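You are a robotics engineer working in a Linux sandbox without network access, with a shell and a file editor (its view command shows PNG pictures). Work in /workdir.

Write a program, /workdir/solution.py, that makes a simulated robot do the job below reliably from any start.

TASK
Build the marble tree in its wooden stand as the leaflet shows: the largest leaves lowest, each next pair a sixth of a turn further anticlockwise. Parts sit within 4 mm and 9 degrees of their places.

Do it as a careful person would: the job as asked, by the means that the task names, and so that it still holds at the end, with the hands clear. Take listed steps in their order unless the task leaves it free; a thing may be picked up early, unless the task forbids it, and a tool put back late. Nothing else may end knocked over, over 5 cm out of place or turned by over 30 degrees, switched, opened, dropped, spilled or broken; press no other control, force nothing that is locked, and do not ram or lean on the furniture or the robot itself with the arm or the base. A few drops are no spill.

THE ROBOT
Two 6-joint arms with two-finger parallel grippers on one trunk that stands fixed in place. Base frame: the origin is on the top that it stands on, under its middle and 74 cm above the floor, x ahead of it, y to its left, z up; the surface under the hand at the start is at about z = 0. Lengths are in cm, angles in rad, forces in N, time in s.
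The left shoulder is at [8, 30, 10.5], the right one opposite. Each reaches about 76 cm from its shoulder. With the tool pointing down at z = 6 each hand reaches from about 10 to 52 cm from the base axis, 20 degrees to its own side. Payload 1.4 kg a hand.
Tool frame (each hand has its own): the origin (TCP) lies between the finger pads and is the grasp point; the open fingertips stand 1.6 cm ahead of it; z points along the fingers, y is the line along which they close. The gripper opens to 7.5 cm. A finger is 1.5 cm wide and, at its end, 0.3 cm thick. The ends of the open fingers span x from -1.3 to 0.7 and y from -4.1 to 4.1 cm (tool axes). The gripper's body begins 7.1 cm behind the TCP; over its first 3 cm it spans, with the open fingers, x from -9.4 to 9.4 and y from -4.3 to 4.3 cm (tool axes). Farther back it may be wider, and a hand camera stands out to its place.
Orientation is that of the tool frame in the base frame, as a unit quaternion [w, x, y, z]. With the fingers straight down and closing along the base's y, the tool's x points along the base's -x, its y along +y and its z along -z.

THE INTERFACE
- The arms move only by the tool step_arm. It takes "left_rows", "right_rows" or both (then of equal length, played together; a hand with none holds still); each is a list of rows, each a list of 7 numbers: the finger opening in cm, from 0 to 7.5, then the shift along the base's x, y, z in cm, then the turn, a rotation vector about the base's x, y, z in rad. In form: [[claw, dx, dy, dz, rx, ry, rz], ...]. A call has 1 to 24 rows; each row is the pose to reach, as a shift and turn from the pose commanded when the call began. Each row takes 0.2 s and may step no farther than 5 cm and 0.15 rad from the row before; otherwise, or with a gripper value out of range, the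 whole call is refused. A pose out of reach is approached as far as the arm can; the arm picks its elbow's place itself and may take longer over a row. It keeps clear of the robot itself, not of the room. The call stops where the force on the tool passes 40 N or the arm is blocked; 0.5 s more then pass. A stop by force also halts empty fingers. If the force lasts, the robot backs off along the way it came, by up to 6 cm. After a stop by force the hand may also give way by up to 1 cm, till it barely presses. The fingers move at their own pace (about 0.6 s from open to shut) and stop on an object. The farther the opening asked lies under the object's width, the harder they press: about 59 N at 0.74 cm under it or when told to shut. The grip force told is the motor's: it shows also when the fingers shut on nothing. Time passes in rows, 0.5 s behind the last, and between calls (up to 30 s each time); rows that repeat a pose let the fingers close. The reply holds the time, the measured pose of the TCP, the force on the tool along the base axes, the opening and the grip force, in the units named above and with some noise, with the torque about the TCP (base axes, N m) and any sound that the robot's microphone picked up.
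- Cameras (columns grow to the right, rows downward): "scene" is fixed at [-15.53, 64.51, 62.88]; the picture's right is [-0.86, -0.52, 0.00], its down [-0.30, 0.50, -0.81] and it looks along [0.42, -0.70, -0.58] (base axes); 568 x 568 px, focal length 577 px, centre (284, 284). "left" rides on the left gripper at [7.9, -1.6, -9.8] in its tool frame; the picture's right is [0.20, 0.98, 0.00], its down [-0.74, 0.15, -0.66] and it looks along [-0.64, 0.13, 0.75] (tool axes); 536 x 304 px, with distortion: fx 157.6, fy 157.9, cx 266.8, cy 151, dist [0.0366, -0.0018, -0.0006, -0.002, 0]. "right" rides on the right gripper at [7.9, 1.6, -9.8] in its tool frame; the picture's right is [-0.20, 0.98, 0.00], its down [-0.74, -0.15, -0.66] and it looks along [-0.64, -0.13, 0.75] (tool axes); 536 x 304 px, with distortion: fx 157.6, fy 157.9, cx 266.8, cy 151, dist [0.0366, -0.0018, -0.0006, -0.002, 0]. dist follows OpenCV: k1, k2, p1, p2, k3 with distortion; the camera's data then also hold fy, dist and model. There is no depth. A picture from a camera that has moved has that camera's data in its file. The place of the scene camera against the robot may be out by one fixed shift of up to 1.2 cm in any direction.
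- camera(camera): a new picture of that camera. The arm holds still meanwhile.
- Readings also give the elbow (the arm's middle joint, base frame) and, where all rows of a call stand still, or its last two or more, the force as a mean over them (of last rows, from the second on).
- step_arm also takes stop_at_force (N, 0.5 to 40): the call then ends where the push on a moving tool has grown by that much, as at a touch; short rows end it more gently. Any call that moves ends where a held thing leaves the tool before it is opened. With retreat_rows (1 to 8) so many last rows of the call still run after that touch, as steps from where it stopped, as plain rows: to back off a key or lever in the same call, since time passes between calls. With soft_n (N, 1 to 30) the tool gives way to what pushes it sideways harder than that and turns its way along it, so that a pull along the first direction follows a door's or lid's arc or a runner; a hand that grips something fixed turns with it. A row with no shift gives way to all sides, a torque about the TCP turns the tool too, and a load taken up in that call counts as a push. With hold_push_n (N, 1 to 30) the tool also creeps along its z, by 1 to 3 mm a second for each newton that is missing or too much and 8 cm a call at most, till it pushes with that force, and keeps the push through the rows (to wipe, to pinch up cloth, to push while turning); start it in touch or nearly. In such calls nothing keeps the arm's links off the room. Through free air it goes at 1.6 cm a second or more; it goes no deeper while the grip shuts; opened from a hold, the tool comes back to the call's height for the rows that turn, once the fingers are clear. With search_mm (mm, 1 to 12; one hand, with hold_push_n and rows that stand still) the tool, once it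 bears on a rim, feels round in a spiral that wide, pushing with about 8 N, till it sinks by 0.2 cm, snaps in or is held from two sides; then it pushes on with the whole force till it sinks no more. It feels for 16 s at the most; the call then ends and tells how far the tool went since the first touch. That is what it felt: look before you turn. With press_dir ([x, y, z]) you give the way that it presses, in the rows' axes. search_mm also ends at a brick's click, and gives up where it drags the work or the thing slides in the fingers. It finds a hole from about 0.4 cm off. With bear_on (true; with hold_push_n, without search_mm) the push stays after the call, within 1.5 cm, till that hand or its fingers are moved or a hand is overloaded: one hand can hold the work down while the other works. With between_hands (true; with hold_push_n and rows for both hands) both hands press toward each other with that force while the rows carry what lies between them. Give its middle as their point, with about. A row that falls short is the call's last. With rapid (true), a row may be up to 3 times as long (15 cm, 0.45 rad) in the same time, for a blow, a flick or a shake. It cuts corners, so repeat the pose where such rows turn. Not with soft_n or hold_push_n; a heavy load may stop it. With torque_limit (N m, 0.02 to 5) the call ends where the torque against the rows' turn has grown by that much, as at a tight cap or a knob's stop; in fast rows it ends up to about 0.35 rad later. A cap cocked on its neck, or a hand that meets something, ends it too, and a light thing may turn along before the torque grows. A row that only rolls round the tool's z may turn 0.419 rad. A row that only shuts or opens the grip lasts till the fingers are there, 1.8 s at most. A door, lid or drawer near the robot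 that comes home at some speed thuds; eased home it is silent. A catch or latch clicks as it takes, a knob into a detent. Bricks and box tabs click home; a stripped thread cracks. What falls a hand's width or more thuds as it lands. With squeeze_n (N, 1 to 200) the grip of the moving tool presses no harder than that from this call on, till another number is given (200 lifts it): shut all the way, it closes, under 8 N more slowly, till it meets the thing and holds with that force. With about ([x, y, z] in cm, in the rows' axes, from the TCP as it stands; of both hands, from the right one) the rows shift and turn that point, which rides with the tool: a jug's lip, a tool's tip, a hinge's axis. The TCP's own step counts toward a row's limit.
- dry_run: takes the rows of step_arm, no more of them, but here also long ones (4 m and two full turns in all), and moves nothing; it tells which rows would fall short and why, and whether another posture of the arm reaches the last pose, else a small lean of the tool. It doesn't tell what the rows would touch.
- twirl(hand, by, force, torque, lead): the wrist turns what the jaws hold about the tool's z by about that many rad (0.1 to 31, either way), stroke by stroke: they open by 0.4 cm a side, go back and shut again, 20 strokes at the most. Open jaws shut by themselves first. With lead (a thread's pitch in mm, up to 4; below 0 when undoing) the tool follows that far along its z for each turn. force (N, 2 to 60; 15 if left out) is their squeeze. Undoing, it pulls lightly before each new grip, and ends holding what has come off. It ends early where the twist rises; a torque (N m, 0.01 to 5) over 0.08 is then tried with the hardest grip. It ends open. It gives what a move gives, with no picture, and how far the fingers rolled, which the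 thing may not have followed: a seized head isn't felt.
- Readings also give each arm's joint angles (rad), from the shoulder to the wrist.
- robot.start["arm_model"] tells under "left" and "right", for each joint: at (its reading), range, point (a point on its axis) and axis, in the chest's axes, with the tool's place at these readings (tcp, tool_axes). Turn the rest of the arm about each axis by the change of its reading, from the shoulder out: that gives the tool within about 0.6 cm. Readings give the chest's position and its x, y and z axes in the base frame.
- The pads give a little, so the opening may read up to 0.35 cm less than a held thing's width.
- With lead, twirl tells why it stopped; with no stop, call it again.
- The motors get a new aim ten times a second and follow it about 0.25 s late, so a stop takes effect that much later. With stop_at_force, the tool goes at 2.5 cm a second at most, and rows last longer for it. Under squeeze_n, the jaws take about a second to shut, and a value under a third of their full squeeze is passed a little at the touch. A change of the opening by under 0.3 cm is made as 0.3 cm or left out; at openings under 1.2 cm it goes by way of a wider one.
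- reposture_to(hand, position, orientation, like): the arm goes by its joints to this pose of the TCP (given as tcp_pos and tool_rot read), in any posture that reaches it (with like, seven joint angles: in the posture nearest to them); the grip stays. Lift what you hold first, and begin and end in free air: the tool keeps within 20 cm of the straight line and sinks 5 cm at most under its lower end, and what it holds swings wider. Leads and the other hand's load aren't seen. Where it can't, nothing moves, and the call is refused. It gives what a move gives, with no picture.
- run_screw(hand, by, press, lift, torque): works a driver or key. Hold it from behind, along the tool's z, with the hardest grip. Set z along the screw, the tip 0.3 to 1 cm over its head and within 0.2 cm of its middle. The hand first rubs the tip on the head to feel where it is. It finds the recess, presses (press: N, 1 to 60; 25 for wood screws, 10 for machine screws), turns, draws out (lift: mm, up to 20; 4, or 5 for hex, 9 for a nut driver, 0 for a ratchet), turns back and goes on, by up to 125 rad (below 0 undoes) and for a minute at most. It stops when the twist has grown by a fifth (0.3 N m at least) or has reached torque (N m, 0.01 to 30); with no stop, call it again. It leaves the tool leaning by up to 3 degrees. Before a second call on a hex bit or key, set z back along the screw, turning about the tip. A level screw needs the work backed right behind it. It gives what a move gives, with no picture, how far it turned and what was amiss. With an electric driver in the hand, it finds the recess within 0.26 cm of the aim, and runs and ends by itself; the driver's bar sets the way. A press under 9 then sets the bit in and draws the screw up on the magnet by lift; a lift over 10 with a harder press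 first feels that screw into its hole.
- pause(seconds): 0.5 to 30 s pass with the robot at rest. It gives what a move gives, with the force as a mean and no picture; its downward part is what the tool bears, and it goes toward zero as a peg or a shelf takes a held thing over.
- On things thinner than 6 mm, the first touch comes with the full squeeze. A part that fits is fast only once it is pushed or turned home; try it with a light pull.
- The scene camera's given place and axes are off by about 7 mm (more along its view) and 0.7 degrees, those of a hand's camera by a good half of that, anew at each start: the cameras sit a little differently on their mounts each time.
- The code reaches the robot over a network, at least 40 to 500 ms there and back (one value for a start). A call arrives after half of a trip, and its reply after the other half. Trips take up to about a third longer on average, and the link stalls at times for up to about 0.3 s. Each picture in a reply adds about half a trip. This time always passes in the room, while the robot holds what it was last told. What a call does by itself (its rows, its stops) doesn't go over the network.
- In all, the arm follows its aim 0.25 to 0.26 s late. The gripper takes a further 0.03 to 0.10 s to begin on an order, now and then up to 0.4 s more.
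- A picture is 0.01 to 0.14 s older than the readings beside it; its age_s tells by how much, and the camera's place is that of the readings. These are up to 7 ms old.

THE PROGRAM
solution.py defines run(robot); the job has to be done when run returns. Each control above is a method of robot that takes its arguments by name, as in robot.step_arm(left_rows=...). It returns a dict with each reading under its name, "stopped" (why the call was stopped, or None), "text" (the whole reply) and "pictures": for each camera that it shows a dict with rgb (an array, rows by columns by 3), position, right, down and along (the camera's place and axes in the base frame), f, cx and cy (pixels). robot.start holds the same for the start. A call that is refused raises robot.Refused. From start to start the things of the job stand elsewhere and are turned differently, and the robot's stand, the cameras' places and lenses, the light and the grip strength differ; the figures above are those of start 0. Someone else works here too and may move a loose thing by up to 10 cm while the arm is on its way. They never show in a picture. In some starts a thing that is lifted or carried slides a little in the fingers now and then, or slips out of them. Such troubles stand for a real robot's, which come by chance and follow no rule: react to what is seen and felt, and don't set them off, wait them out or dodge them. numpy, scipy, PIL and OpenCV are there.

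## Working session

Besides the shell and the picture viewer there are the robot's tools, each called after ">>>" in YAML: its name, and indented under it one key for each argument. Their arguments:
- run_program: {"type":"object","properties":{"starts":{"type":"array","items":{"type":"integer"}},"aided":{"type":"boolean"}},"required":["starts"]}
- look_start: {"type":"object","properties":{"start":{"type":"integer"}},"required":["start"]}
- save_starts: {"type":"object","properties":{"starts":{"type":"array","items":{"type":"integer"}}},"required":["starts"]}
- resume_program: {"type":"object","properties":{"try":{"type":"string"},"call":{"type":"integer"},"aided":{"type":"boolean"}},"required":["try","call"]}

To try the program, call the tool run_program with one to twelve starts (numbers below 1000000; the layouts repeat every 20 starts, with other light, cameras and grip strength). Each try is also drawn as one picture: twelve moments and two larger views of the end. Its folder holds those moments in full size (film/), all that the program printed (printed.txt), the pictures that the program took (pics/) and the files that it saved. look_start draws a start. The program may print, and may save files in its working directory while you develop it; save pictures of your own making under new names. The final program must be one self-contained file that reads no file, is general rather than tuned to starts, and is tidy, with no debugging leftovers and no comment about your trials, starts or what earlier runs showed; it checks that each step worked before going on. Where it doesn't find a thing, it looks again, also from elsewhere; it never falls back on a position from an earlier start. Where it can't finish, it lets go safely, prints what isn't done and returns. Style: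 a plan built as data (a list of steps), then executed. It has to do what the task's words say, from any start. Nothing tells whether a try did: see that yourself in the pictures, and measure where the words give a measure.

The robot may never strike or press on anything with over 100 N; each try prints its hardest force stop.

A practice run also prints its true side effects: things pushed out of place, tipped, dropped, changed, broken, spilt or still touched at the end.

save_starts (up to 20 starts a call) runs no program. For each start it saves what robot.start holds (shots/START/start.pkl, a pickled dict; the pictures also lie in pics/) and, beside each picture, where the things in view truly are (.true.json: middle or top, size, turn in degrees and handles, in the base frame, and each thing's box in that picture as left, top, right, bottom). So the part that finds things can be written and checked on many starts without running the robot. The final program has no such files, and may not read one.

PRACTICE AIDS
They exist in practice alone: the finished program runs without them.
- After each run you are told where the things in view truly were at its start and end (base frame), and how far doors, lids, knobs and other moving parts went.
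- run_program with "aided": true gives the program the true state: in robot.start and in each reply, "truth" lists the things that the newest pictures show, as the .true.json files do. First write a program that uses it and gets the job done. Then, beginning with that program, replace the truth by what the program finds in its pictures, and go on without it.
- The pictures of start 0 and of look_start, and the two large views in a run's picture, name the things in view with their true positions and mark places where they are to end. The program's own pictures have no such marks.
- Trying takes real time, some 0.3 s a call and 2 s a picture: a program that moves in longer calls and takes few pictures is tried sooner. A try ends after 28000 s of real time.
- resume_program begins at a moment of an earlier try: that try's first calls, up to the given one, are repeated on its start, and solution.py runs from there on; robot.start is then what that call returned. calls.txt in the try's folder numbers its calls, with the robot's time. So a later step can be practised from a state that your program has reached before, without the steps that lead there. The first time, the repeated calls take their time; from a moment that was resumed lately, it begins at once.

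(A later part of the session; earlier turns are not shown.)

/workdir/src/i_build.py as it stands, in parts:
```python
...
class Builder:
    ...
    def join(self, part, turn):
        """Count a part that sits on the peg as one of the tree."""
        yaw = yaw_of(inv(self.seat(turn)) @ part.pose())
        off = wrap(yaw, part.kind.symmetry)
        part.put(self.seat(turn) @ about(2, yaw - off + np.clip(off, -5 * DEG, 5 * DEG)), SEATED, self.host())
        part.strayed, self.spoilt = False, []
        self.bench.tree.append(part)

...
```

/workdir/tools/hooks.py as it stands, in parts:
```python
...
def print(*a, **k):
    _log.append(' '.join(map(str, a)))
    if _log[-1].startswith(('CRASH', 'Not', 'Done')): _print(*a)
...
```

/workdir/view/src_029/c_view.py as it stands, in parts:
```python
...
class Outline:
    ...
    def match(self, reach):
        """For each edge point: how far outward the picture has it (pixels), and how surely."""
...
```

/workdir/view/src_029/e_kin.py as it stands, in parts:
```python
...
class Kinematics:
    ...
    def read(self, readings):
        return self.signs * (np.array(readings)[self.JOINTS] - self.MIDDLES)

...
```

```bash
cd /workdir; cat src/b_shape.py src/c_view.py
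```

```text
# ---------------------------------------------------------------- the parts' shapes

SHARP, SMOOTH, HOLLOW = range(3)


class Shape:
    """Points along a part's edges, and convex solids that tell what it hides."""

    def __init__(self):
        self.rows, self.solids = [], []

    def edge(self, a, b, face1, face2, kind, colour, spacing=0.2):
        length = np.linalg.norm(b - a)
        count = max(1, round(length / spacing))
        for t in (np.arange(count) + 0.5) / count:
            self.rows.append((a + t * (b - a), unit(b - a), face1, face2, kind, length / count, colour))

    def prism(self, outline, low, high):
        sides = np.roll(outline, -1, 0) - outline
        normals = unit(np.c_[sides[:, 1], -sides[:, 0], np.zeros(len(sides))])
        walls = np.c_[normals, (normals[:, :2] * outline).sum(1)]
        self.solids.append(np.vstack([walls, [[0, 0, -1, -low], [0, 0, 1, high]]]))

    def lathe(self, levels, colour, sides=SMOOTH, soft_rings=(), spacing=0.2):
        """Edges of a body that is given as (outline, height) pairs from its foot on."""
        rings = [np.c_[outline, np.full(len(outline), z)] for outline, z in levels]
        bands = [unit(np.cross(np.roll(a, -1, 0) - a, b - a)) for a, b in zip(rings, rings[1:])]
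        count = len(rings[0])
        faces = [np.tile(-UP, (count, 1))] + bands + [np.tile(UP, (count, 1))]
        for i in range(count):
            for k, points in enumerate(rings):
                a, b = points[i], points[(i + 1) % count]
                convex = np.cross(faces[k][i], faces[k + 1][i]) @ (b - a) < 0
                kind = SMOOTH if k in soft_rings else SHARP if convex else HOLLOW
                self.edge(a, b, faces[k][i], faces[k + 1][i], kind, colour, spacing)
            for k, band in enumerate(bands):
                if levels[k][1] != levels[k + 1][1]:
                    self.edge(rings[k][i], rings[k + 1][i], band[i - 1], band[i], sides, colour, spacing)

    def peg(self, low, high):
        self.lathe([(hexagon(PEG), low), (hexagon(PEG), high - CHAMFER), (hexagon(PEG - 2 * CHAMFER_IN), high)],
                   "brown", SHARP, soft_rings=(0,), spacing=0.15)
        self.prism(hexagon(PEG), low, high - CHAMFER)

    def socket(self, height, face, colour):
        corners = np.c_[hexagon(HOLE), np.full(6, height)]
        for a, b in zip(corners, np.roll(corners, -1, 0)):
            self.edge(a, b, face, -unit((a + b) * [1, 1, 0]), SHARP, colour)

    def finish(self, footprint=None):
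        self.footprint = footprint
        (self.points, self.tangents, self.face1, self.face2,
         self.kinds, self.lengths, self.colours) = map(np.array, zip(*self.rows))
        self.reach, self.middle = np.linalg.norm(self.points, axis=1).max(), self.points[:, 2].max() / 2 * UP
        self.planes, self.starts = np.vstack(self.solids), np.cumsum([0] + [len(solid) for solid in self.solids[:-1]])
        return self

    def hides(self, eye, points, beyond=1.0, swell=-0.02):
        """Which of the rays from the eye to the points pass through the part."""
        room = self.planes[:, 3] + swell - self.planes[:, :3] @ eye
        rate = (points - eye) @ self.planes[:, :3].T
        t = room / np.where(np.abs(rate) < 1e-9, 1e-9, rate)
        enter = np.maximum.reduceat(np.where(rate < 0, t, 0), self.starts, axis=1)
        leave = np.minimum.reduceat(np.where(rate < 0, beyond, t), self.starts, axis=1)
        return (enter < np.minimum(leave, beyond)).any(1)


def stand_shape():
    shape = Shape()
    shape.lathe([(ring(STAND_RADIUS, 96), 0), (ring(STAND_RADIUS, 96), STAND_RIM),
                 (ring(STAND_INNER, 96), STAND_RIM), (ring(STAND_INNER, 96), STAND_FLOOR)], "wood",
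                soft_rings=(3,), spacing=0.6)
    shape.peg(STAND_SEAT, STAND_TOP)
    inner, outer = ring(STAND_INNER + 0.2, 20), ring(STAND_RADIUS - 0.05, 20)
    for i in range(len(inner)):
        shape.prism(np.array([inner[i - 1], outer[i - 1], outer[i], inner[i]]), 0.1, STAND_RIM - 0.08)
    return shape.finish(ring(STAND_RADIUS))


def trunk_shape():
    shape = Shape()
    shape.lathe([(ring(HUB), 0), (ring(HUB), TRUNK_BODY)], "brown")
    shape.prism(ring(HUB), 0, TRUNK_BODY)
    shape.peg(TRUNK_BODY, TRUNK_TOP)
    return shape.finish(ring(HUB))


def bud_shape():
    shape = Shape()
    shape.lathe([(ring(r), z) for r, z in BUD_PROFILE], "pink", soft_rings=range(1, len(BUD_PROFILE)))
    shape.socket(0, -UP, "pink")
    for (r0, z0), (r1, z1) in zip(BUD_PROFILE, BUD_PROFILE[1:]):
        shape.prism(ring(min(r0, r1)), z0, z1)
    return shape.finish(ring(max(BUD_PROFILE)[0]))


def leaf_shape(colour):
    size = LEAVES.index(colour) / (len(LEAVES) - 1)
    x, y = ((1 - size) * np.array(LARGEST_WING) + size * np.array(SMALLEST_WING)).T
    shape = Shape()
    shape.lathe([(ring(HUB), 0), (ring(HUB), HUB_HEIGHT)], colour)
    shape.prism(ring(HUB), 0, HUB_HEIGHT)
    shape.socket(HUB_HEIGHT, UP, colour)
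    shape.socket(0, -UP, colour)
    wing = np.vstack([np.c_[x, -y], np.c_[x, y][-2::-1]])
    for outline in (wing, -wing):
        shape.prism(outline, 0, WING_PLATE)
        for i, (a, b) in enumerate(zip(outline, outline[1:])):
            out = unit(np.array([b[1] - a[1], a[0] - b[0], 0]))
            walled = len(x) - 2 <= i < len(outline) - 2
            height = WING_WALL if walled else WING_PLATE
            if walled:
                shape.prism(np.array([a, b, b - 0.2 * out[:2], a - 0.2 * out[:2]]), 0, height)
            shape.edge(np.r_[a, height], np.r_[b, height], UP, out, SMOOTH, colour, 0.3)
            shape.edge(np.r_[a, 0], np.r_[b, 0], -UP, out, SMOOTH, colour, 0.3)
    return shape.finish(np.vstack([wing, -wing]))


def finger_shape(side):
    """A finger in the tool's axes, with its inner face at y = 0. Only its last 3 cm have edges."""
    levels = [(np.array([(front, 0), (FINGER_BACK, 0), (FINGER_BACK, side * thick), (front, side * rib)])[::side], z)
              for z, front, thick, rib in FINGER_SECTIONS]
    shape = Shape()
    shape.lathe(levels[-2:], "dark", SMOOTH, (0, 1))
    shape.rows = [row for row in shape.rows if row[0][2] > levels[-2][1]]
    for pair in zip(levels, levels[1:]):
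        planes = ConvexHull(np.vstack([np.c_[outline, np.full(4, z)] for outline, z in pair])).equations
        shape.solids.append(np.unique(planes.round(6), axis=0) * [1, 1, 1, -1])
    shape.prism(np.array([(-10, -4.5), (0.7, -4.5), (0.7, 3), (-10, 3)])[::side] * [1, side], -8.5, -5.3)
    return shape.finish()

# ---------------------------------------------------------------- pictures

def ramp(values, middle, width):
    return np.clip((values - middle) / width + 0.5, 0, 1)


def white_balance(picture):
    """Gains that make the paper and the walls in a picture neutral."""
    rgb = cv2.GaussianBlur(picture["rgb"].astype(np.float32), (0, 0), 1).reshape(-1, 3)
    pale = rgb[(rgb.min(1) > 0.76 * rgb.max(1)) & (rgb.max(1) > 110) & (rgb.max(1) < 250)]
    if len(pale) < 500:
        return np.ones(3)
    return np.clip([1, 1, 0.96] / np.median(pale / pale[:, 1:2], axis=0), 0.88, 1.14)


def camera_pose(picture):
    axes = Rotation.from_matrix(np.transpose([picture["right"], picture["down"], picture["along"]]))
    return pose(axes.as_matrix(), picture["position"])


class View:
    """A hand camera's picture, with the frame that the camera rides in."""

    def __init__(self, picture, camera, gains):
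        self.image = cv2.GaussianBlur((picture["rgb"] * gains).astype(np.float32), (0, 0), 0.6)
        self.hsv = cv2.cvtColor(self.image, cv2.COLOR_RGB2HSV)
        self.focal = np.array([picture["f"], picture.get("fy", picture["f"])])
        self.centre = np.array([picture["cx"], picture["cy"]])
        self.distortion = np.array(picture.get("dist", np.zeros(5)), float)
        self.camera, self.masks = camera, {}

    def mask(self, colour):
        """How well each pixel has that colour, from 0 to 1; "dark" is the grippers'."""
        if colour not in self.masks:
            hue, saturation, value = cv2.split(self.hsv)
            if colour == "dark":
                mask = ramp(-saturation * value, -40, 20) * ramp(-value, -105, 30)
            elif colour in WEAK_COLOURS:
                red, green, blue = cv2.split(np.log(self.image + 8))
                tone = np.dstack([red - green, blue - green, np.maximum.reduce([red, green, blue]) - 4.5])
                traits = np.dstack([tone, tone - cv2.GaussianBlur(tone, (0, 0), 2.5), np.ones_like(hue)])
                mask = ramp(traits @ np.transpose(WEAK_COLOURS[colour]), 0, 3.5).prod(2)
            else:
                middle, tolerance, least, most = COLOURS[colour]
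                mask = (ramp(-np.abs(wrap(hue - middle, 360)), -tolerance, 0.6 * tolerance)
                        * ramp(saturation, least, 0.14) * ramp(-saturation, -most, 0.14)
                        * ramp(saturation * value, 12, 8))
            self.masks[colour] = mask.astype(np.float32)
        return self.masks[colour]

    def project(self, points):
        local = apply(inv(self.camera.pose()), points)
        x, y = np.moveaxis(local[..., :2] / np.maximum(local[..., 2:], 1e-3), -1, 0)
        k1, k2, p1, p2, k3 = self.distortion
        r2 = np.minimum(x * x + y * y, 6)
        gain = 1 + r2 * (k1 + r2 * (k2 + r2 * k3))
        bent = np.stack([x * gain + 2 * p1 * x * y + p2 * (r2 + 2 * x * x),
                         y * gain + p1 * (r2 + 2 * y * y) + 2 * p2 * x * y], -1)
        return bent * self.focal + self.centre

    def inside(self, pixels, margin=3):
        size = np.array(self.image.shape[1::-1])
        return ((pixels > margin) & (pixels < size - 1 - margin)).all(-1)

    def may_show(self, part):
        local = apply(inv(self.camera.pose()), part.pose()[:3, 3])
        return local[2] > 0 and np.linalg.norm(local) < 42

    def commands(self, part):
        """Whether the view is near and steep enough to tell that a part is gone."""
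        sight = self.camera.pose()[:3, 3] - part.pose()[:3, 3]
        return np.linalg.norm(sight) < min(28, sight[2] / 0.6)


def sample(image, pixels):
    grid = pixels.astype(np.float32).reshape(len(pixels), -1, 2)
    values = cv2.remap(image, grid, None, cv2.INTER_LINEAR, borderMode=cv2.BORDER_REPLICATE)
    return values.reshape(pixels.shape[:-1] + image.shape[2:])


class Outline:
    """The edges of one part that one view should show, and where the picture has them."""

    def __init__(self, view, part, others=()):
        self.view, self.part = view, part
        shape, place, eye = part.shape, part.pose(), view.camera.pose()[:3, 3]
        local_eye = apply(inv(place), eye)
        sight = unit(local_eye - shape.points)
        front1, front2 = (sight * shape.face1).sum(1) > 0, (sight * shape.face2).sum(1) > 0
        shown = np.choose(shape.kinds, [front1 | front2, front1 != front2, front1 & front2])
        index = np.flatnonzero(shown & view.inside(view.project(apply(place, shape.points))))
        index = index[~shape.hides(local_eye, shape.points[index])]
        across = unit(np.cross(shape.tangents[index], sight[index]))
        across *= np.where((across * (shape.face1 + shape.face2)[index]).sum(1) < 0, -1, 1)[:, None]
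        points = apply(place, shape.points[index])
        beside = apply(place, shape.points[index] + 0.15 * across)
        border = (front1 != front2)[index] & ~shape.hides(local_eye, apply(inv(place), beside), 3)
        free = np.ones(len(index), bool)
        for other in others:
            back = inv(other.pose())
            if other is not part and len(points) and other.may_hide(eye, place[:3, 3], shape.reach):
                swell = 0.12 if other.colour == "dark" != part.colour else -0.02
                for probe in (points, beside):
                    free &= ~other.shape.hides(apply(back, eye), apply(back, probe), swell=swell)
                if other.colour == part.colour:
                    border &= ~other.shape.hides(apply(back, eye), apply(back, beside), 3)
        index, points, beside = index[free], points[free], beside[free]
        self.local, self.border, self.colours = shape.points[index], border[free], shape.colours[index]
        self.brink = (front1 != front2)[index]  # Something else may show beyond it, if only a hole.
        pixels = view.project(points)
        along = (view.project(points + 0.01 * shape.tangents[index] @ place[:3, :3].T) - pixels) / 0.01
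        self.spans = np.minimum(np.linalg.norm(along, axis=1) * shape.lengths[index], 4)
        self.spans[self.colours == "wood"] *= 0.25  # Wood on wood is a poor guide.
        self.normals = unit(along)[:, ::-1] * [1, -1]
        self.normals *= np.where(((view.project(beside) - pixels) * self.normals).sum(1) < 0, -1, 1)[:, None]

    def __len__(self):
        return len(self.local)

    def pixels(self):
        return self.view.project(apply(self.part.pose(), self.local))

    def slack(self, aside):
        """How the whole outline may be off without the part being so: shifted, scaled and swollen (pixels)."""
        outward = ((self.pixels() - self.view.project(self.part.pose()[:3, 3])) * self.normals).sum(1)
        return np.c_[(1.2 if aside else 0.15) * self.normals, 0.025 * outward, 0.5 * self.border]

    def own_colour(self, pixels, index=slice(None)):
        values, colours = np.zeros(pixels.shape[:-1], np.float32), self.colours[index]
        for colour in set(colours):
            values[colours == colour] = sample(self.view.mask(colour), pixels[colours == colour])
        return values

    def patches(self):
        """The border points by colour, thinned out."""
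        for colour in set(self.colours):
            index = np.flatnonzero(self.border & (self.colours == colour))
            if self.spans[index].sum() > 12:
                yield index[::1 + len(index) // 70], self.spans[index].sum()

    def scores(self, index, shifts):
        """How well these border points lie on the picture after each shift, from 0 to 1."""
        pixels, normals = self.pixels()[index, None] + shifts, self.normals[index, None]
        inner, outer = (self.own_colour(pixels + depth * normals, index) for depth in (-1.7, 1.7))
        contrast = np.linalg.norm(sample(self.view.image, pixels + 1.2 * normals)
                                  - sample(self.view.image, pixels - 1.2 * normals), axis=2)
        merit = inner * (0.2 + 0.4 * (1 - outer) + 0.4 * contrast / (contrast + 20))
        return self.spans[index] @ merit / self.spans[index].sum()

    def match(self, reach):
        """For each edge point: how far outward the picture has it (pixels), and how surely."""
        steps = np.arange(-reach - 2, reach + 2.01, 0.5)
        pixels = self.pixels()[:, None] + steps[:, None] * self.normals[:, None]
        sideways = self.normals[:, None, ::-1] * [0.7, -0.7]
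        profile = sum(sample(self.view.image, pixels + k * sideways) for k in (-1, 0, 1)) / 3
        own = self.own_colour(pixels)
        change = profile[:, 4:-2] - profile[:, 2:-4]
        slope = np.linalg.norm(change, axis=2)
        inner, outer = own[:, :-6], own[:, 6:]
        gate = inner * np.where(self.border[:, None], 1 - (0.85 if reach > 2 else 0.6) * outer,
                                np.maximum(outer, 0.7 * self.brink[:, None]) * (reach <= 2))
        wood = self.colours == "wood"
        gate[wood] = inner[wood] * np.where(change[wood].sum(2) < 0, 1, 0.4 * (reach <= 2))
        steps = steps[3:-3]
        peaks = (slope[:, 1:-1] >= slope[:, :-2]) & (slope[:, 1:-1] > slope[:, 2:])
        merit = peaks * (np.sqrt(slope) * gate * np.exp(-(steps / reach) ** 2))[:, 1:-1]
        rows, best = np.arange(len(merit)), merit.argmax(1) + 1
        before, top, after = (slope[rows, best + k] for k in (-1, 0, 1))
        offsets = steps[best] + np.clip(0.25 * (before - after) / np.minimum(before - 2 * top + after, -1e-6), -0.25, 0.25)
        trust = (merit.max(1) > 0) * gate[rows, best] * top ** 2 / (top ** 2 + 10 ** 2)
        return offsets, trust

    def sharpness(self):
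        """How closely all edges, the inner ones too, lie on the picture's."""
        if not len(self):
            return 0.0
        offsets, trust = self.match(1.5)
        return self.spans @ (trust * (np.exp(-(offsets / 0.6) ** 2) - 0.3))

    def agreement(self):
        """Length of border (pixels) that the picture confirms, and length that it should show."""
        if not len(self):
            return np.zeros(2)
        offsets, trust = self.match(2)
        weights = self.spans * self.border
        return np.array([weights @ ((np.abs(offsets) < 1.3) & (trust > 0.15)), weights.sum()])
```

```bash
cd /workdir; cat src/d_filter.py; cat tools/hooks.py; cat tools/edit.sh
```

```text
# ---------------------------------------------------------------- what is known of places

def spread(side, height, lean, turn):
    """Standard deviations of a pose, from cm and degrees."""
    return np.array([side, side, height, lean * DEG, lean * DEG, turn * DEG])


class Patch(namedtuple("Patch", "slopes shifts gains noise")):
    """A piece of outline, and what speaks for each shift of it in the picture."""

    def peaks(self):
        gains = self.gains.copy()
        for _ in range(3):
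            best = gains.argmax()
            if gains[best] > 0:
                yield best
            gains[np.linalg.norm(self.shifts - self.shifts[best], axis=1) < 6] = 0


class Estimate:
    """A Kalman filter over small corrections to all frames: the arms', the cameras' and the parts'."""

    def __init__(self):
        self.mean, self.covariance = np.zeros(0), np.zeros((0, 0))
        self.unseen = np.zeros(0)  # The variances as they would be without any picture.

    def add(self, deviations):
        index = np.arange(len(deviations)) + len(self.mean)
        self.restore([np.pad(values, (0, len(index))) for values in self.save()])
        self.fade(index, 0, deviations)
        return index

    def fade(self, index, keep, deviations):
        """Keep that share of some corrections and add fresh doubt to them."""
        self.mean[index] *= keep
        self.covariance[index] *= keep
        self.covariance[:, index] *= keep
        self.covariance[index, index] += np.square(deviations)
        self.unseen[index] = keep ** 2 * self.unseen[index] + np.square(deviations)

    def discount(self, share):
        """Give all pictures so far only that share of their weight."""
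        weight = share * np.linalg.inv(self.covariance)
        self.covariance = np.linalg.inv(weight + np.diag((1 - share) / self.unseen))
        self.mean = self.covariance @ weight @ self.mean

    def free(self, index, deviations):
        """Take back nearly all of the weight that these deviations gave to a first guess."""
        weight = np.linalg.inv(self.covariance)
        pull = weight @ self.mean
        weight[index, index] -= 0.99 / np.square(deviations)
        self.covariance = np.linalg.inv(weight)
        self.mean = self.covariance @ pull
        self.unseen[index] *= 100

    def save(self):
        return self.mean.copy(), self.covariance.copy(), self.unseen.copy()

    def restore(self, saved):
        self.mean, self.covariance, self.unseen = (values.copy() for values in saved)

    def slopes(self, view, part, points, directions):
        """How points of a part move along given directions in the picture with each correction."""
        pixels = view.project(points)
        pull = np.stack([((view.project(points + 1e-3 * axis) - pixels) * directions).sum(1) / 1e-3
                         for axis in np.eye(3)], 1)
        slopes = np.zeros((len(points), len(self.mean)))
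        for sign, frame in ((1, part), (-1, view.camera)):
            while frame is not None:
                place = frame.pose()
                plain = (place @ inv(frame.correction()))[:3, :3]
                local = np.c_[pull @ plain, np.cross(points - place[:3, 3], pull) @ (plain + place[:3, :3]) / 2]
                slopes[:, frame.index] += sign * local @ frame.basis
                frame = frame.parent
        return slopes

    def lock(self, outlines):
        """Shifts that lay the outlines of one view roughly onto the picture and that agree with each other."""
        patches = []
        for outline in outlines:
            for index, length in outline.patches():
                middle = apply(outline.part.pose(), np.tile(outline.local[index].mean(0), (2, 1)))
                slopes = self.slopes(outline.view, outline.part, middle, np.eye(2))
                radius = int(np.clip(5 * np.sqrt(np.diag(slopes @ self.covariance @ slopes.T).max()), 4, 60))
                steps = np.arange(-radius, radius + 1, 1 + (radius > 12))
                shifts = np.stack(np.meshgrid(steps, steps), -1).reshape(-1, 2)
                gains = np.sqrt(min(length, 200)) * 3 * (outline.scores(index, shifts) - 0.42)
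                noise = 1 + 0.03 * np.ptp(outline.pixels()[index], axis=0).max()
                patches.append(Patch(slopes, shifts, gains, noise))
        if not patches:
            return []
        patches.sort(key=lambda patch: -patch.gains.max())
        slopes = np.vstack([patch.slopes for patch in patches])
        joint = 2 * slopes @ self.covariance @ slopes.T + np.diag(np.repeat([patch.noise ** 2 for patch in patches], 2))

        def grow(first, peak):
            mean, covariance, total, terms = np.zeros(len(joint)), joint, 0.0, []
            for i in [first] + [i for i in range(len(patches)) if i != first]:
                patch, own = patches[i], slice(2 * i, 2 * i + 2)
                misses, weight = patch.shifts - mean[own], np.linalg.inv(covariance[own, own])
                merits = patch.gains - 0.5 * (misses @ weight * misses).sum(1)
                best = peak if i == first else merits.argmax()
                if merits[best] > 0 or i == first:
                    gain = covariance[:, own] @ weight
                    mean, covariance = mean + gain @ misses[best], covariance - gain @ covariance[own]
                    total += merits[best]
                    terms.append((patch.slopes, patch.shifts[best], np.full(2, patch.noise ** -2), np.zeros((2, 1))))
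            return total, terms

        return max([(0.0, [])] + [grow(i, peak) for i, patch in enumerate(patches) for peak in patch.peaks()],
                   key=lambda result: result[0])[1]

    def fit(self, views, parts, scenery=(), search=True, aside=()):
        """Correct all frames so that the parts' edges lie where the views show them."""
        prior, weight = self.mean.copy(), np.linalg.inv(self.covariance)
        scenery = list(parts) + [part for part in scenery if part not in parts]

        def outlines():
            found = [Outline(view, part, scenery) for view in views for part in parts if view.may_show(part)]
            return [outline for outline in found if outline.spans @ outline.border > 12]

        def solve(terms, start):
            matrix, vector = weight.copy(), weight @ (prior - start)
            for slopes, misses, weights, slack in terms:
                columns = np.c_[slopes, misses, slack]
                sums, own = columns.T @ (columns * weights[:, None]), len(vector) + 1
                sums = sums[:own, :own] - sums[:own, own:] @ np.linalg.solve(
                    sums[own:, own:] + np.eye(slack.shape[1]), sums[own:, :own])
                matrix += sums[:-1, :-1]
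                vector += sums[:-1, -1]
            self.mean = start + np.linalg.solve(matrix, vector)
            return matrix

        if search:
            found = outlines()
            solve([term for view in views for term in self.lock([o for o in found if o.view is view])], prior)
        for reaches in ((6, 4, 3), (3, 2, 2, 1.5, 1.5))[0 if search else 1:]:
            found = outlines()
            for reach in reaches:
                terms = []
                for outline in found:
                    offsets, trust = outline.match(reach)
                    points = apply(outline.part.pose(), outline.local)
                    weights = trust * outline.spans / (1 + (offsets / (0.35 * reach)) ** 2) / max(reach, 2)
                    slopes = self.slopes(outline.view, outline.part, points, outline.normals)
                    terms.append((slopes, offsets, weights, outline.slack(outline.part in aside)))
                matrix = solve(terms, self.mean)
        self.covariance = np.linalg.inv(matrix)
        return {part: Sighting(*sum((o.agreement() for o in found if o.part is part), np.zeros(2))) for part in parts}


class Sighting(namedtuple("Sighting", "confirmed expected")):
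    """How much of a part's border the pictures confirm, and how much they should show (pixels)."""

    def good(self, share=0.5):
        return self.expected > 25 and self.confirmed > share * self.expected

    def bad(self):
        return self.expected > 40 and self.confirmed < 0.35 * self.expected


UNSEEN = Sighting(0, 0)


class Frame:
    """A pose in a parent frame (or in the room), known up to a correction that the estimate holds."""

    def __init__(self, estimate, parent, base, deviations):
        self.estimate, self.parent, self.base = estimate, parent, base
        self.index, self.basis = estimate.add(deviations), np.eye(6, len(deviations))

    def correction(self):
        return twisted(self.basis @ self.estimate.mean[self.index])

    def local(self):
        return self.base @ self.correction()

    def pose(self):
        return self.local() if self.parent is None else self.parent.pose() @ self.local()

    def put(self, place, deviations, parent=None, pivot=np.eye(4)):
        """Start afresh from this pose in the room. The deviations are in the axes of the pivot, a local frame."""
        self.parent, self.base = parent, place if parent is None else inv(parent.pose()) @ place
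        axes = pivot[:3, :3]
        self.basis = np.block([[axes, np.cross(pivot[:3, 3], axes.T).T], [np.zeros((3, 3)), axes]])
        self.estimate.fade(self.index, 0, deviations)

    def turn(self, angle):
        self.base = self.base @ upright(np.zeros(3), angle)
        self.basis = np.kron(np.eye(2), rot(-UP * angle)) @ self.basis

    def loosen(self, deviations):
        self.estimate.fade(self.index, 1, deviations)


class Part(Frame):
    def __init__(self, estimate, shape, colour, kind=None):
        super().__init__(estimate, None, np.eye(4), np.ones(6))
        self.shape, self.colour, self.kind = shape, colour, kind
        self.found = self.in_the_way = False  # A part that is missed still counts as an obstacle where it was.
        self.strayed = False  # It has been dropped or set aside.

    def middle(self):
        return apply(self.pose(), self.shape.middle)

    def lose(self):
        """All that is known now is that the part lies somewhere around or under its last place."""
        self.put(self.pose(), np.ones(6))
        self.found, self.in_the_way, self.strayed = False, False, True

    def may_hide(self, eye, middle, radius):
        """Whether the part comes near the line of sight to a ball."""
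        sight, own = unit(middle - eye), self.pose()[:3, 3] - eye
        reach = 11 if self.colour == "dark" else self.shape.reach
        return np.linalg.norm(own - max(own @ sight, 0) * sight) < radius + reach


# ======== development hooks (never in the final file)
import pickle, time, traceback
np.set_printoptions(precision=2, suppress=True, linewidth=200)
_D = dict(calls=[], truth={}, snaps=[], reply=None, t0=time.time(), pics=[], limit=None, b=None, n=0)
_print, _log = print, []
def print(*a, **k):
    _log.append(' '.join(map(str, a)))
    if _log[-1].startswith(('CRASH', 'Not', 'Done')): _print(*a)
def _kind(n): return {'tree stand': 'stand', 'pink bud': 'bud'}.get(n, n)
class _Robot:
    def __init__(s, r): s.r, s.start = r, r.start; s.Refused = r.Refused
    def step_arm(s, **k):
        _D['n'] += 1; _D['reply'] = r = s.r.step_arm(**k)
        h = [x for x in k if x.endswith('rows')][0]; _D['calls'].append((_D['n'], k, {a: b for a, b in r.items() if a not in ('pictures', 'truth')}))
        if r['stopped']: print('   STOP', _D['n'], r['stopped'], [r[h[:-4] + x] for x in ('tcp_pos', 'force')])
        if 'out of reach' in r['text']: print('   SHORT', _D['n'], r['text'][r['text'].index('out of reach'):][:160].replace(chr(10), ' '))
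        return r
    def dry_run(s, **k):
        _D['n'] += 1; r = s.r.dry_run(**k); r = r if isinstance(r, dict) else {'text': r}
        if 'short' in r['text']: print('   DRY', _D['n'], r['text'][:200])
        return r
    def camera(s, camera):
        _D['n'] += 1; r = s.r.camera(camera=camera); _D['pics'].append((camera, dict(r['pictures'][camera], reply={a: b for a, b in r.items() if a.startswith(camera)}), r.get('truth') or [])); return r
def _frames(b): return [f for a in b.arms for f in (a.hand, a.camera, *a.fingers)] + b.parts
def _snap(b):
    F = _frames(b)
    return dict(est=b.estimate.save(), frames=[(None if f.parent is None else F.index(f.parent), f.base.copy(), f.basis.copy(), getattr(f, 'found', 0), getattr(f, 'in_the_way', 0)) for f in F],
                tree=[b.parts.index(p) for p in b.tree], arms=[(a.angles, a.width, a.held and b.parts.index(a.held), a.gains) for a in b.arms])
def _true(p, truth):
    T = [t for t in truth if _kind(t['name']) == p.kind.name]
    if not T: return None
    h = p.shape.points[:, 2].max() / 2; c = apply(p.pose(), h * UP)
    t = min(T, key=lambda t: np.linalg.norm(c - t['centre']))
    if p.kind is TRUNK and np.linalg.norm(c - t['centre']) > 2.5: return None
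    return np.r_[c - t['centre'], wrap(yaw_of(p.pose()) - t['yaw'] * DEG, p.kind.symmetry) / DEG, lean_of(p.pose()) / DEG, t['tilt']]
_observe = Bench.observe
def _obs(self, *arms):
    snap = _snap(self); _D['pics'] = []; t = time.process_time()
    s = _observe(self, *arms); truth = [t for _, _, T in _D['pics'] for t in T]
    snap.update(pics=_D['pics'], n=_D['n']); _D['snaps'].append(snap); _D['last'] = truth
    out = f"  look#{len(_D['snaps'])-1} call{_D['n']} {''.join(a.side[0] for a in arms)} "
    out += ' '.join(f"{p.kind.name[:3]}{'' if p.found else '?'}{v.confirmed/v.expected:.2f}" for p, v in s.items() if p.kind and v.expected > 25)
    p = _D.get('part')
    if p is not None and p.found and len(arms) == 2:
        out += ' |' + ' '.join('%d/%d' % self.sighting(q, [v]) for v in self.views for q in ([p], self.tree[-2:]))
        e1, e0 = _true(p, truth), _true(_D['b'].host(), truth)
        if e1 is not None and e0 is not None: out += f"\n      REL {e1[:4]-e0[:4]} lean {e1[4:]} host {e0[3:]}"
    elif p is not None and p.found: out += f"\n      ABS {_true(p, truth)}"
    else: out += '\n      ' + ' '.join(f"{q.kind.name[:3]}{e[:4]}" for q in self.parts if q.found for e in [_true(q, truth)] if e is not None)
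    print(out); return s
Bench.observe = _obs
_ft = Bench.find_turn
def _f(self, part, *a):
    s = _ft(self, part, *a); print('    turn', part.kind.name, round(s[14:17].mean()-np.r_[s[:8],s[23:]].max()), _true(part, _D['last'])); return s
Bench.find_turn = _f
_miss = Arm.miss
def _m(self, frame, goal):
    m = _miss(self, frame, goal); who = traceback.extract_stack(limit=2)[0].name; r = _D['reply']
    print(f"    {who} call{_D['n']} miss {m[:3]} {m[3:]/DEG} lead {self.lead[:3]} F {r[self.side+'_force']} w {self.width}"); return m
Arm.miss = _m
_grasp, _take = Builder.grasp, Builder.take
def _tl(t): return f"(tilt {np.arcsin(t[2,0])/-DEG:.0f} side {np.arcsin(t[2,1])/DEG:.0f} head {np.arctan2(-t[0,1], t[1,1])/DEG:.0f})"
def _t(self, p, m):
    _D['part'] = p
    print(f"  move {m.arm.side} cost {m.cost:.2f} {'true' if m.grip.true else 'rough'} w{m.grip.width:.1f} at {p.pose()[:3,3]} lean {lean_of(p.pose())/DEG:.0f} {_tl(p.pose() @ m.grip.tool)} to {m.goal[:3,3]} lean {lean_of(m.goal)/DEG:.0f} {_tl(m.goal @ m.grip.tool)} cpu {time.process_time():.0f}"); return _take(self, p, m)
Builder.take = _t
_rec = Bench.recognise
def _r(self, view, part):
    _D['part'] = part; t = time.process_time(); P = _rec(self, view, part); _D['snaps'][-1]['sought'] = self.parts.index(part)
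    known = [apply(q.pose(), q.shape.middle) for q in self.parts if q.found and q.kind is part.kind and q is not part]
    T = [t_ for t_ in _D['last'] if _kind(t_['name']) == part.kind.name and all(np.linalg.norm(k - t_['centre']) > 1.2 for k in known)]
    print('    RECOG', None if P is None else f"{apply(P, part.shape.middle)} lean {lean_of(P)/DEG:.0f} yaw {np.arctan2(P[1,0],P[0,0])/DEG:.0f}", 'true', [(t_['centre'], t_['tilt'], t_['yaw']) for t_ in T if t_['tilt'] or part.kind is not TRUNK or P is None or np.linalg.norm(P[:3, 3] - t_['centre']) < 4][:2], f'{time.process_time()-t:.1f}s'); return P
Bench.recognise = _r
_put_on, _R = Builder.put_on, np.random.default_rng()
def _po(self, arm, turn):
    part, drops = arm.held, _D.get('drops', {}); n = len(self.bench.tree)
    if drops.get(n, 0) <= 0: return _put_on(self, arm, turn)
    drops[n] -= 1; _drop(self, self.begun[n - 1]); _D['cur'] = n
    raise Trouble('dev drop')
_dig = Builder.dig_out
def _dg(self, part):
    _D.get('drops', {})[_D.get('cur')] = 0; print(f'Trouble: DIG {part.kind.name} {part.middle()} found {part.found} tree {len(self.bench.tree)}'); return _dig(self, part)
Builder.dig_out = _dg
Builder.put_on = _po
def _drop(self, step):
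    b = self.bench; arm = b.holder(); part = arm.held; self.rest(b.other(arm)); m = self.tree_goals(step).best(pick_in_hand(b, arm))
    end = shift(z=self.seat_levels()[1] + OVER_PEG) @ m.goal @ inv(part.local()); K = arm.kinematics
    ends = [arm.angles] + [K.angles(arm.reading_for(s)) for s in Room(b, arm).route(end, 4)]
    path = [K.chain(q)[-1] for a, c in zip(ends, ends[1:]) for q in K.steps(a, c, 1.5, 0.06)]
    cut = _R.choice([i for i, p in enumerate(path) if i > 0 and np.hypot(*(p - path[-1])[:2, 3]) < 10]); self.resting.discard(arm)
    arm.follow(path[:cut][::-2][::-1]); arm.held = None; part.lose(); arm.follow(path[cut:cut + 3], arm.grip.opening + 1)
    print(f'Trouble: DROP {part.kind.name} r {b.from_stand(part.pose()[:3, 3]):.1f} z {part.pose()[2, 3]:.1f}'); return part
_loose = Bench.loose
Bench.loose = lambda self: [p for p in _loose(self) if not getattr(p, 'gone', 0)]
def _test(self, step):
    def got():
        for _ in range(4):
            try:
                if not (self.bench.holder() and self.bench.holder().grip.true): self.put_back(); self.fetch(step)
                return True
            except Trouble as t: print(f'Trouble: {t}')
    if not got(): return
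    for rep in range(_D['reps']):
        part = _drop(self, step)
        if not got(): part.gone = True; print('Trouble: LOST'); break
        print('Trouble: RECOVERED')
        if not self.bench.holder(): return
    self.put_back()
_perform = Builder.perform
def _p(self, step):
    _D['b'] = self; print(f"== {step.name} call{_D['n']} t={(_D['reply'] or {}).get('time')} real={time.time()-_D['t0']:.0f}")
    return _perform(self, step)
Builder.perform = _p
_run = run
def run(robot):
    global PLAN
    PLAN = ([PLAN[i] for i in _D['limit']] if isinstance(_D['limit'], tuple) else PLAN[:-1][:_D['limit']]) + PLAN[-1:]
    if 'tests' in _D: PLAN = PLAN[:-1] + [Step('test ' + k.name, _test, k) for k in _D['tests']] + PLAN[-1:]
    try: _run(_Robot(robot))
    except Exception: print('CRASH', traceback.format_exc().strip().split(chr(10))[-1]); print(' ' + traceback.format_exc())
    finally: pickle.dump(_D['calls'], open('calls.pkl', 'wb')); pickle.dump(_D['snaps'], open('snaps.pkl', 'wb')); open('debug.txt', 'w').write('\n'.join(_log) + '\n')
#!/bin/bash
# edit.sh  (python edit script on stdin, with sub/between_ defined)
cd /workdir/tools && { echo "from ed import *"; cat; } | python3 -
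```

```bash
cd /workdir; ls runs | tail -8; cat > tools/q8.py <<'E'
import sys,re,glob,numpy as np
rows=[]
for d in sorted(sum((glob.glob(f'/workdir/runs/{r}_start*') for r in sys.argv[1:]),[])):
    try: L=open(d+'/debug.txt').read().split('\n')
    except: continue
    cur=[];name=''
    for l in L+['']:
        if l.startswith('  move'): name=l.split(' at ')[0][7:]
        m=re.match(r'\s+grasp call(\d+) miss \[(.*?)\].* F \[(.*?)\]',l)
        if m: cur.append((int(m[1]),np.array(m[2].split(),float),np.array(m[3].replace(',',' ').split(),float)))
        elif cur:
            if len(cur)>1: print(d[-11:],name[-10:],cur[0][0],' | '.join(f'z{c[1][2]:.2f} s{np.hypot(*c[1][:2]):.2f} F{c[2][2]:.1f}' for c in cur), 'FAIL' if 'get hold' in l else '')
            rows.append(len(cur)); cur=[]
print(np.bincount(rows))
E
python3 tools/q8.py 031 | cut -c1-200 | head -70
```

```text
029_start19
030_start2
030_start5
030_start8
031_start3
031_start4
031_start6
031_start7
/031_start3  true w2.8 135 z0.27 s0.14 F5.3 | z0.26 s0.26 F3.3 | z0.22 s0.38 F7.1 | z0.20 s0.42 F13.2 | z0.14 s0.42 F15.3 
/031_start3 rough w2.8 299 z0.50 s0.07 F4.0 | z0.47 s0.08 F6.3 | z0.44 s0.10 F7.1 | z0.43 s0.13 F9.5 FAIL
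/031_start3 rough w2.8 320 z0.39 s0.06 F2.3 | z0.36 s0.06 F4.8 | z0.34 s0.07 F6.1 | z0.33 s0.09 F9.5 
/031_start3  true w2.8 359 z0.17 s0.11 F0.6 | z0.07 s0.16 F1.5 
/031_start3  true w2.8 399 z0.44 s0.22 F4.2 | z0.41 s0.24 F5.5 | z0.39 s0.25 F6.6 | z0.36 s0.27 F7.1 
/031_start3  true w2.8 432 z0.18 s0.07 F0.4 | z-0.10 s0.04 F0.3 
/031_start3 rough w2.8 449 z0.15 s0.10 F1.0 | z-0.06 s0.05 F0.6 
/031_start3  true w2.8 562 z0.29 s0.33 F4.6 | z0.26 s0.51 F5.5 | z0.23 s0.53 F10.1 | z0.23 s0.57 F11.6 | z0.18 s0.62 F13.6 FAIL
/031_start3 rough w3.6 960 z0.22 s0.01 F-0.1 | z-0.05 s0.05 F-0.1 
/031_start3  true w2.8 981 z0.23 s0.07 F1.1 | z-0.01 s0.06 F0.6 
/031_start3  true w1.2 997 z0.15 s0.07 F0.8 | z-0.12 s0.05 F0.5 
/031_start3  true w2.8 1012 z0.25 s0.07 F0.8 | z0.02 s0.10 F1.1 
/031_start3  true w1.2 1033 z0.17 s0.07 F1.5 | z0.00 s0.06 F1.3 
/031_start3  true w2.8 1048 z0.32 s0.13 F2.6 | z0.28 s0.15 F4.6 | z0.26 s0.17 F6.9 | z0.24 s0.17 F6.7 
/031_start3  true w1.2 1160 z0.19 s0.02 F0.1 | z-0.10 s0.09 F0.7 FAIL
/031_start3  true w1.2 1194 z0.19 s0.11 F0.4 | z0.03 s0.15 F1.1 FAIL
/031_start4  true w2.8 79 z0.20 s0.05 F2.4 | z0.16 s0.05 F3.7 | z0.12 s0.03 F5.3 | z0.11 s0.04 F7.1 
/031_start4  true w1.2 281 z0.20 s0.07 F0.8 | z0.04 s0.06 F1.1 
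/031_start4  true w2.8 317 z0.47 s0.28 F3.8 | z0.47 s0.46 F4.6 | z0.44 s0.51 F5.3 | z0.45 s0.55 F7.8 FAIL
/031_start4  true w2.8 329 z0.39 s0.25 F2.5 | z0.36 s0.39 F5.5 | z0.35 s0.40 F6.5 | z0.33 s0.45 F8.4 
/031_start4  true w2.8 420 z0.34 s0.15 F3.2 | z0.30 s0.14 F3.5 | z0.27 s0.09 F3.4 | z0.24 s0.09 F5.5 
/031_start4  true w1.2 463 z0.21 s0.04 F0.7 | z0.05 s0.04 F0.4 
/031_start4  true w2.8 479 z0.17 s0.09 F2.3 | z0.15 s0.11 F1.7 | z0.13 s0.13 F3.5 | z0.13 s0.16 F5.4 | z0.12 s0.17 F4.5 
/031_start4  true w2.8 668 z0.29 s0.09 F0.0 | z0.13 s0.14 F1.3 | z0.13 s0.18 F2.2 | z0.13 s0.21 F5.1 | z0.09 s0.22 F5.1 
/031_start4  true w2.8 779 z0.21 s0.06 F3.4 | z0.19 s0.06 F5.2 | z0.17 s0.05 F6.2 | z0.17 s0.07 F7.2 | z0.14 s0.07 F10.0 | z0.12 s0.09 F10.9 
/031_start4  true w2.8 854 z0.41 s0.19 F3.5 | z0.36 s0.19 F3.7 | z0.34 s0.18 F5.7 | z0.29 s0.17 F6.8 
/031_start6  true w2.8 199 z0.14 s0.23 F1.5 | z0.14 s0.28 F1.7 | z0.12 s0.33 F3.5 | z0.12 s0.33 F3.0 | z0.13 s0.49 F3.5 | z0.10 s0.56 F4.7 
/031_start6  true w2.8 286 z0.15 s0.13 F0.2 | z0.13 s0.20 F1.1 | z0.12 s0.19 F1.2 
/031_start6  true w2.8 325 z0.15 s0.29 F0.9 | z0.11 s0.29 F2.9 
/031_start7  true w2.8 244 z0.15 s0.14 F0.2 | z0.12 s0.17 F2.7 | z0.10 s0.16 F5.7 
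/031_start7 rough w1.2 358 z0.88 s0.09 F7.1 | z0.83 s0.07 F7.7 | z0.81 s0.07 F8.8 | z0.73 s0.05 F10.2 FAIL
/031_start7  true w2.8 394 z0.56 s0.06 F-0.2 | z0.17 s0.07 F-0.1 | z0.04 s0.03 F0.7 
/031_start7  true w2.8 438 z0.22 s0.06 F5.1 | z0.22 s0.08 F7.0 | z0.19 s0.10 F6.0 | z0.20 s0.09 F5.2 | z0.19 s0.10 F7.3 
/031_start7  true w2.8 561 z0.14 s0.16 F2.0 | z0.13 s0.18 F2.8 | z0.10 s0.25 F5.4 
/031_start7 rough w1.2 613 z0.74 s0.11 F8.0 | z0.42 s0.27 F7.9 | z0.40 s0.26 F10.0 | z0.31 s0.26 F11.3 FAIL
/031_start7  true w2.8 748 z0.58 s0.03 F7.4 | z0.16 s0.09 F6.2 | z0.14 s0.09 F7.4 | z0.12 s0.07 F10.1 | z0.12 s0.08 F9.0 | z0.13 s0.08 F7.3 
/031_start7  true w2.8 838 z0.35 s0.06 F2.4 | z0.32 s0.09 F3.9 | z0.29 s0.10 F6.5 | z0.28 s0.14 F7.8 
/031_start7  true w2.8 973 z0.22 s0.11 F2.0 | z0.19 s0.11 F4.6 | z0.18 s0.11 F5.5 | z0.17 s0.13 F6.6 | z0.15 s0.23 F7.2 | z0.11 s0.27 F9.8 
/031_start7  true w2.8 1138 z0.17 s0.08 F4.9 | z0.16 s0.06 F3.4 | z0.14 s0.07 F4.9 | z0.12 s0.09 F5.9 
[  0 113  13   4  13   5   4]
```

```bash
cd /workdir; grep -n "def grasp" -A14 view/src_029/i_build.py; cat tools/q7.py; cat tools/t15.py; cat tools/t16.py
```

```text
273:    def grasp(self, arm, part, grip):
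274-        kind, tool = part.kind, part.pose() @ grip.tool
275-        arm.settle(arm.hand, before_grip(part, grip, 1.3), 0.13, 4)
276-        arm.glide(arm.hand, [before_grip(part, grip, z) for z in (0.9, 0.5, 0.25, 0)])
277-        high = arm.miss(arm.hand, tool)[2]
278-        if 0.12 < high < 0.6:
279-            arm.glide(arm.hand, [shift(z=-high) @ tool])
280-        arm.set_fingers(0)
281-        width = arm.width
282-        if not -0.35 < width - grip.width < (-0.02 if grip.true else 0.3):
283-            arm.set_fingers(grip.opening)
284-            arm.rise(OVER_PICK)
285-            part.loosen(spread(0.5, 0.03, 1, 10))
286-            part.found = not part.strayed
287-            raise Trouble(f"the fingers shut to {width:.2f} cm on the {kind.name}")
# all 'would meet the robot's body' rows: where the hand stopped
from dev import *
import re
S=pickle.load(open('shots/0/start.pkl','rb')); K={h:Kinematics(S['arm_model'][h],np.array(S['chest position'])) for h in ('left','right')}
for d in sorted(g for r in sys.argv[1:] for g in glob.glob(f'runs/{r}_*')):
    try: C=pickle.load(open(d+'/calls.pkl','rb'))
    except FileNotFoundError: continue
    last=None
    for n,k,r in C:
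        if "robot's body" in r['text']:
            h=[x for x in k if x.endswith('rows')][0][:-5]; T=toolpose(r,h); a=K[h].read(r[h+'_joint angles'])
            if last is not None and apart(T,last)[0]<1.5: continue
            last=T; c=apply(T,GUARD[:,:3]*[1,1 if h=='right' else -1,1])-K[h].base; c[:,2]=np.maximum(c[:,2]-FOOT_HEIGHT,0)
            print(d[5:],n,h[0],T[:3,3].round(1),'z',T[:3,2],'x',T[:3,0],'w',r[h+'_grip_width'],'ang',(a/DEG).round(),'guard',np.linalg.norm(c,axis=1)-GUARD[:,3],len(k[h+'_rows']),re.search(r'can: (rows? [^(]*)',r['text']).group(1))
# t15.py kind where seeds : planner-only recovery from random falls
from sim import *
import sim,multiprocessing as mp
def setup(seed,what,where):
    R=np.random.default_rng(seed); k=R.integers(20); S=Sim(k); Bd=Builder(S); B=Bd.bench; B.bare=S.bare
    T=sorted(S.things,key=lambda q:[x.name for x in KIT].index(q['kind'].name))
    if len(T)<14: return setup(seed+1000,what,where)
    for q,p in zip(T,B.parts): p.put(q['pose'],spread(.1,.1,1,1)); p.found=p.in_the_way=True
    Y=np.concatenate([apply(q.pose(),q.shape.points)[:,1] for q in B.parts]+[B.sides]); B.sides=np.array([Y.min(),Y.max()])
    st=B.stand; yaw=yaw_of(st.pose()); w=90*DEG if abs(wrap(yaw-90*DEG,60*DEG))<18*DEG else 0; st.turn(w-yaw+wrap(yaw-w,60*DEG))
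    storey=int(os.environ.get('STOREY',R.choice(6,p=[.35,.2,.15,.1,.1,.1]))); n={'trunk':2+2*storey,'leaf':3+2*storey,'bud':14}[what]
    for step in PLAN[2:n]:
        p=[p for p in B.loose() if p.kind is step.kind][0]; Bd.homes.append((p.pose(),p.kind)); p.put(Bd.seat(step.turn),SEATED); Bd.join(p,step.turn)
    step=PLAN[n]; p=[p for p in B.loose() if p.kind is step.kind][0]; Bd.homes.append((p.pose(),p.kind)); home=p.pose()[:3,3]; c=st.pose()[:3,3]
    others=cKDTree(np.vstack([apply(o.pose(),o.shape.points) for o in B.parts if o is not p]))
    lean=R.choice(p.kind.leans[:2],p=[.3,.7] if what!='leaf' else [.6,.4])
    for _ in range(3000):
        if where=='dish': r=np.sqrt(R.uniform())*8; a=R.uniform(0,7); spot=c+[r*np.cos(a),r*np.sin(a),1.2]
        else:
            spot=c+R.uniform()*(home-c)+R.normal(size=3)*5; spot[2]=0 if S.bare[tuple(cells_of(spot[None])[0])]>0 else .4
            if not 14<spot[0]<40 or abs(spot[1])>44: continue
        P=resting(p.shape,spot,R.uniform(0,7),lean); Q=apply(P,p.shape.points); d=B.from_stand(Q)
        if others.query(Q)[0].min()>.25 and (d.max()<9.1 and d.min()>1.5 if where=='dish' else d.min()>9.6): break
    else: return setup(seed+1000,what,where)
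    p.put(P,SEATED); p.strayed=True
    for q,o in zip(T,B.parts): q['pose']=o.pose()
    return S,Bd,step,p,f'{seed} L{k} s{storey} r{B.from_stand(spot):.1f} lean{lean/DEG:.0f} at{spot[:2].round()}'
def one(a):
    S,Bd,step,p,tag=setup(*a); t=time.time(); out=[]
    try:
        for _ in range(4):
            m=Bd.next_move(step,p); out.append(f"{m.arm.side[0]}{'T' if m.grip.true else 'R'}{m.cost:.1f}>{lean_of(m.goal)/DEG:.0f}")
            if m.goals.on_tree: break
            P=m.goal
            if lean_of(P)<p.kind.tipping+.01: P=upright([*apply(P,p.shape.middle)[:2],0 if lean_of(P)>.01 else P[2,3]],yaw_of(P))
            p.put(P,SEATED)
    except Trouble as e: out.append('FAIL')
    return tag+' '+' '.join(out)+f' {time.time()-t:.0f}s'
if __name__=='__main__':
    with mp.Pool(2) as P:
        R=P.map(one,[(s,sys.argv[1],sys.argv[2]) for s in range(int(sys.argv[3]))],1)
    print('\n'.join(r for r in R if 'FAIL' in r or os.environ.get('ALL'))); print(sum('FAIL' in r for r in R),'of',len(R),'fail; moves',np.mean([r.count('>') for r in R]))
# t16.py kind N : whole flow in the kinematic stand-in after a fall into the dish
from t15 import *
import dev
def one(a):
    S,Bd,step,p,tag=setup(a[0],a[1],'dish'); t=time.time(); log=[]; low=[len(Bd.bench.tree)]; n0=low[0]
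    dev.print=lambda *a:log.append(' '.join(map(str,a))[9:]); Bd.begun=PLAN[2:PLAN.index(step)]
    S.hook=lambda s,h:low.append(len(Bd.bench.tree))
    try: ok=Bd.perform(step)
    except Exception: ok=traceback.format_exc()[-700:]
    return f"{tag} {ok} tree {n0}>{min(low)}>{len(Bd.bench.tree)} picks {S.picks} {time.time()-t:.0f}s "+'|'.join(f'{log.count(x)}x{x}' for x in dict.fromkeys(log))
if __name__=='__main__':
    with mp.Pool(2) as P:
        for r in P.imap(one,[(s,sys.argv[1]) for s in range(*map(int,sys.argv[2].split(',')))]): print(r,flush=True)
```

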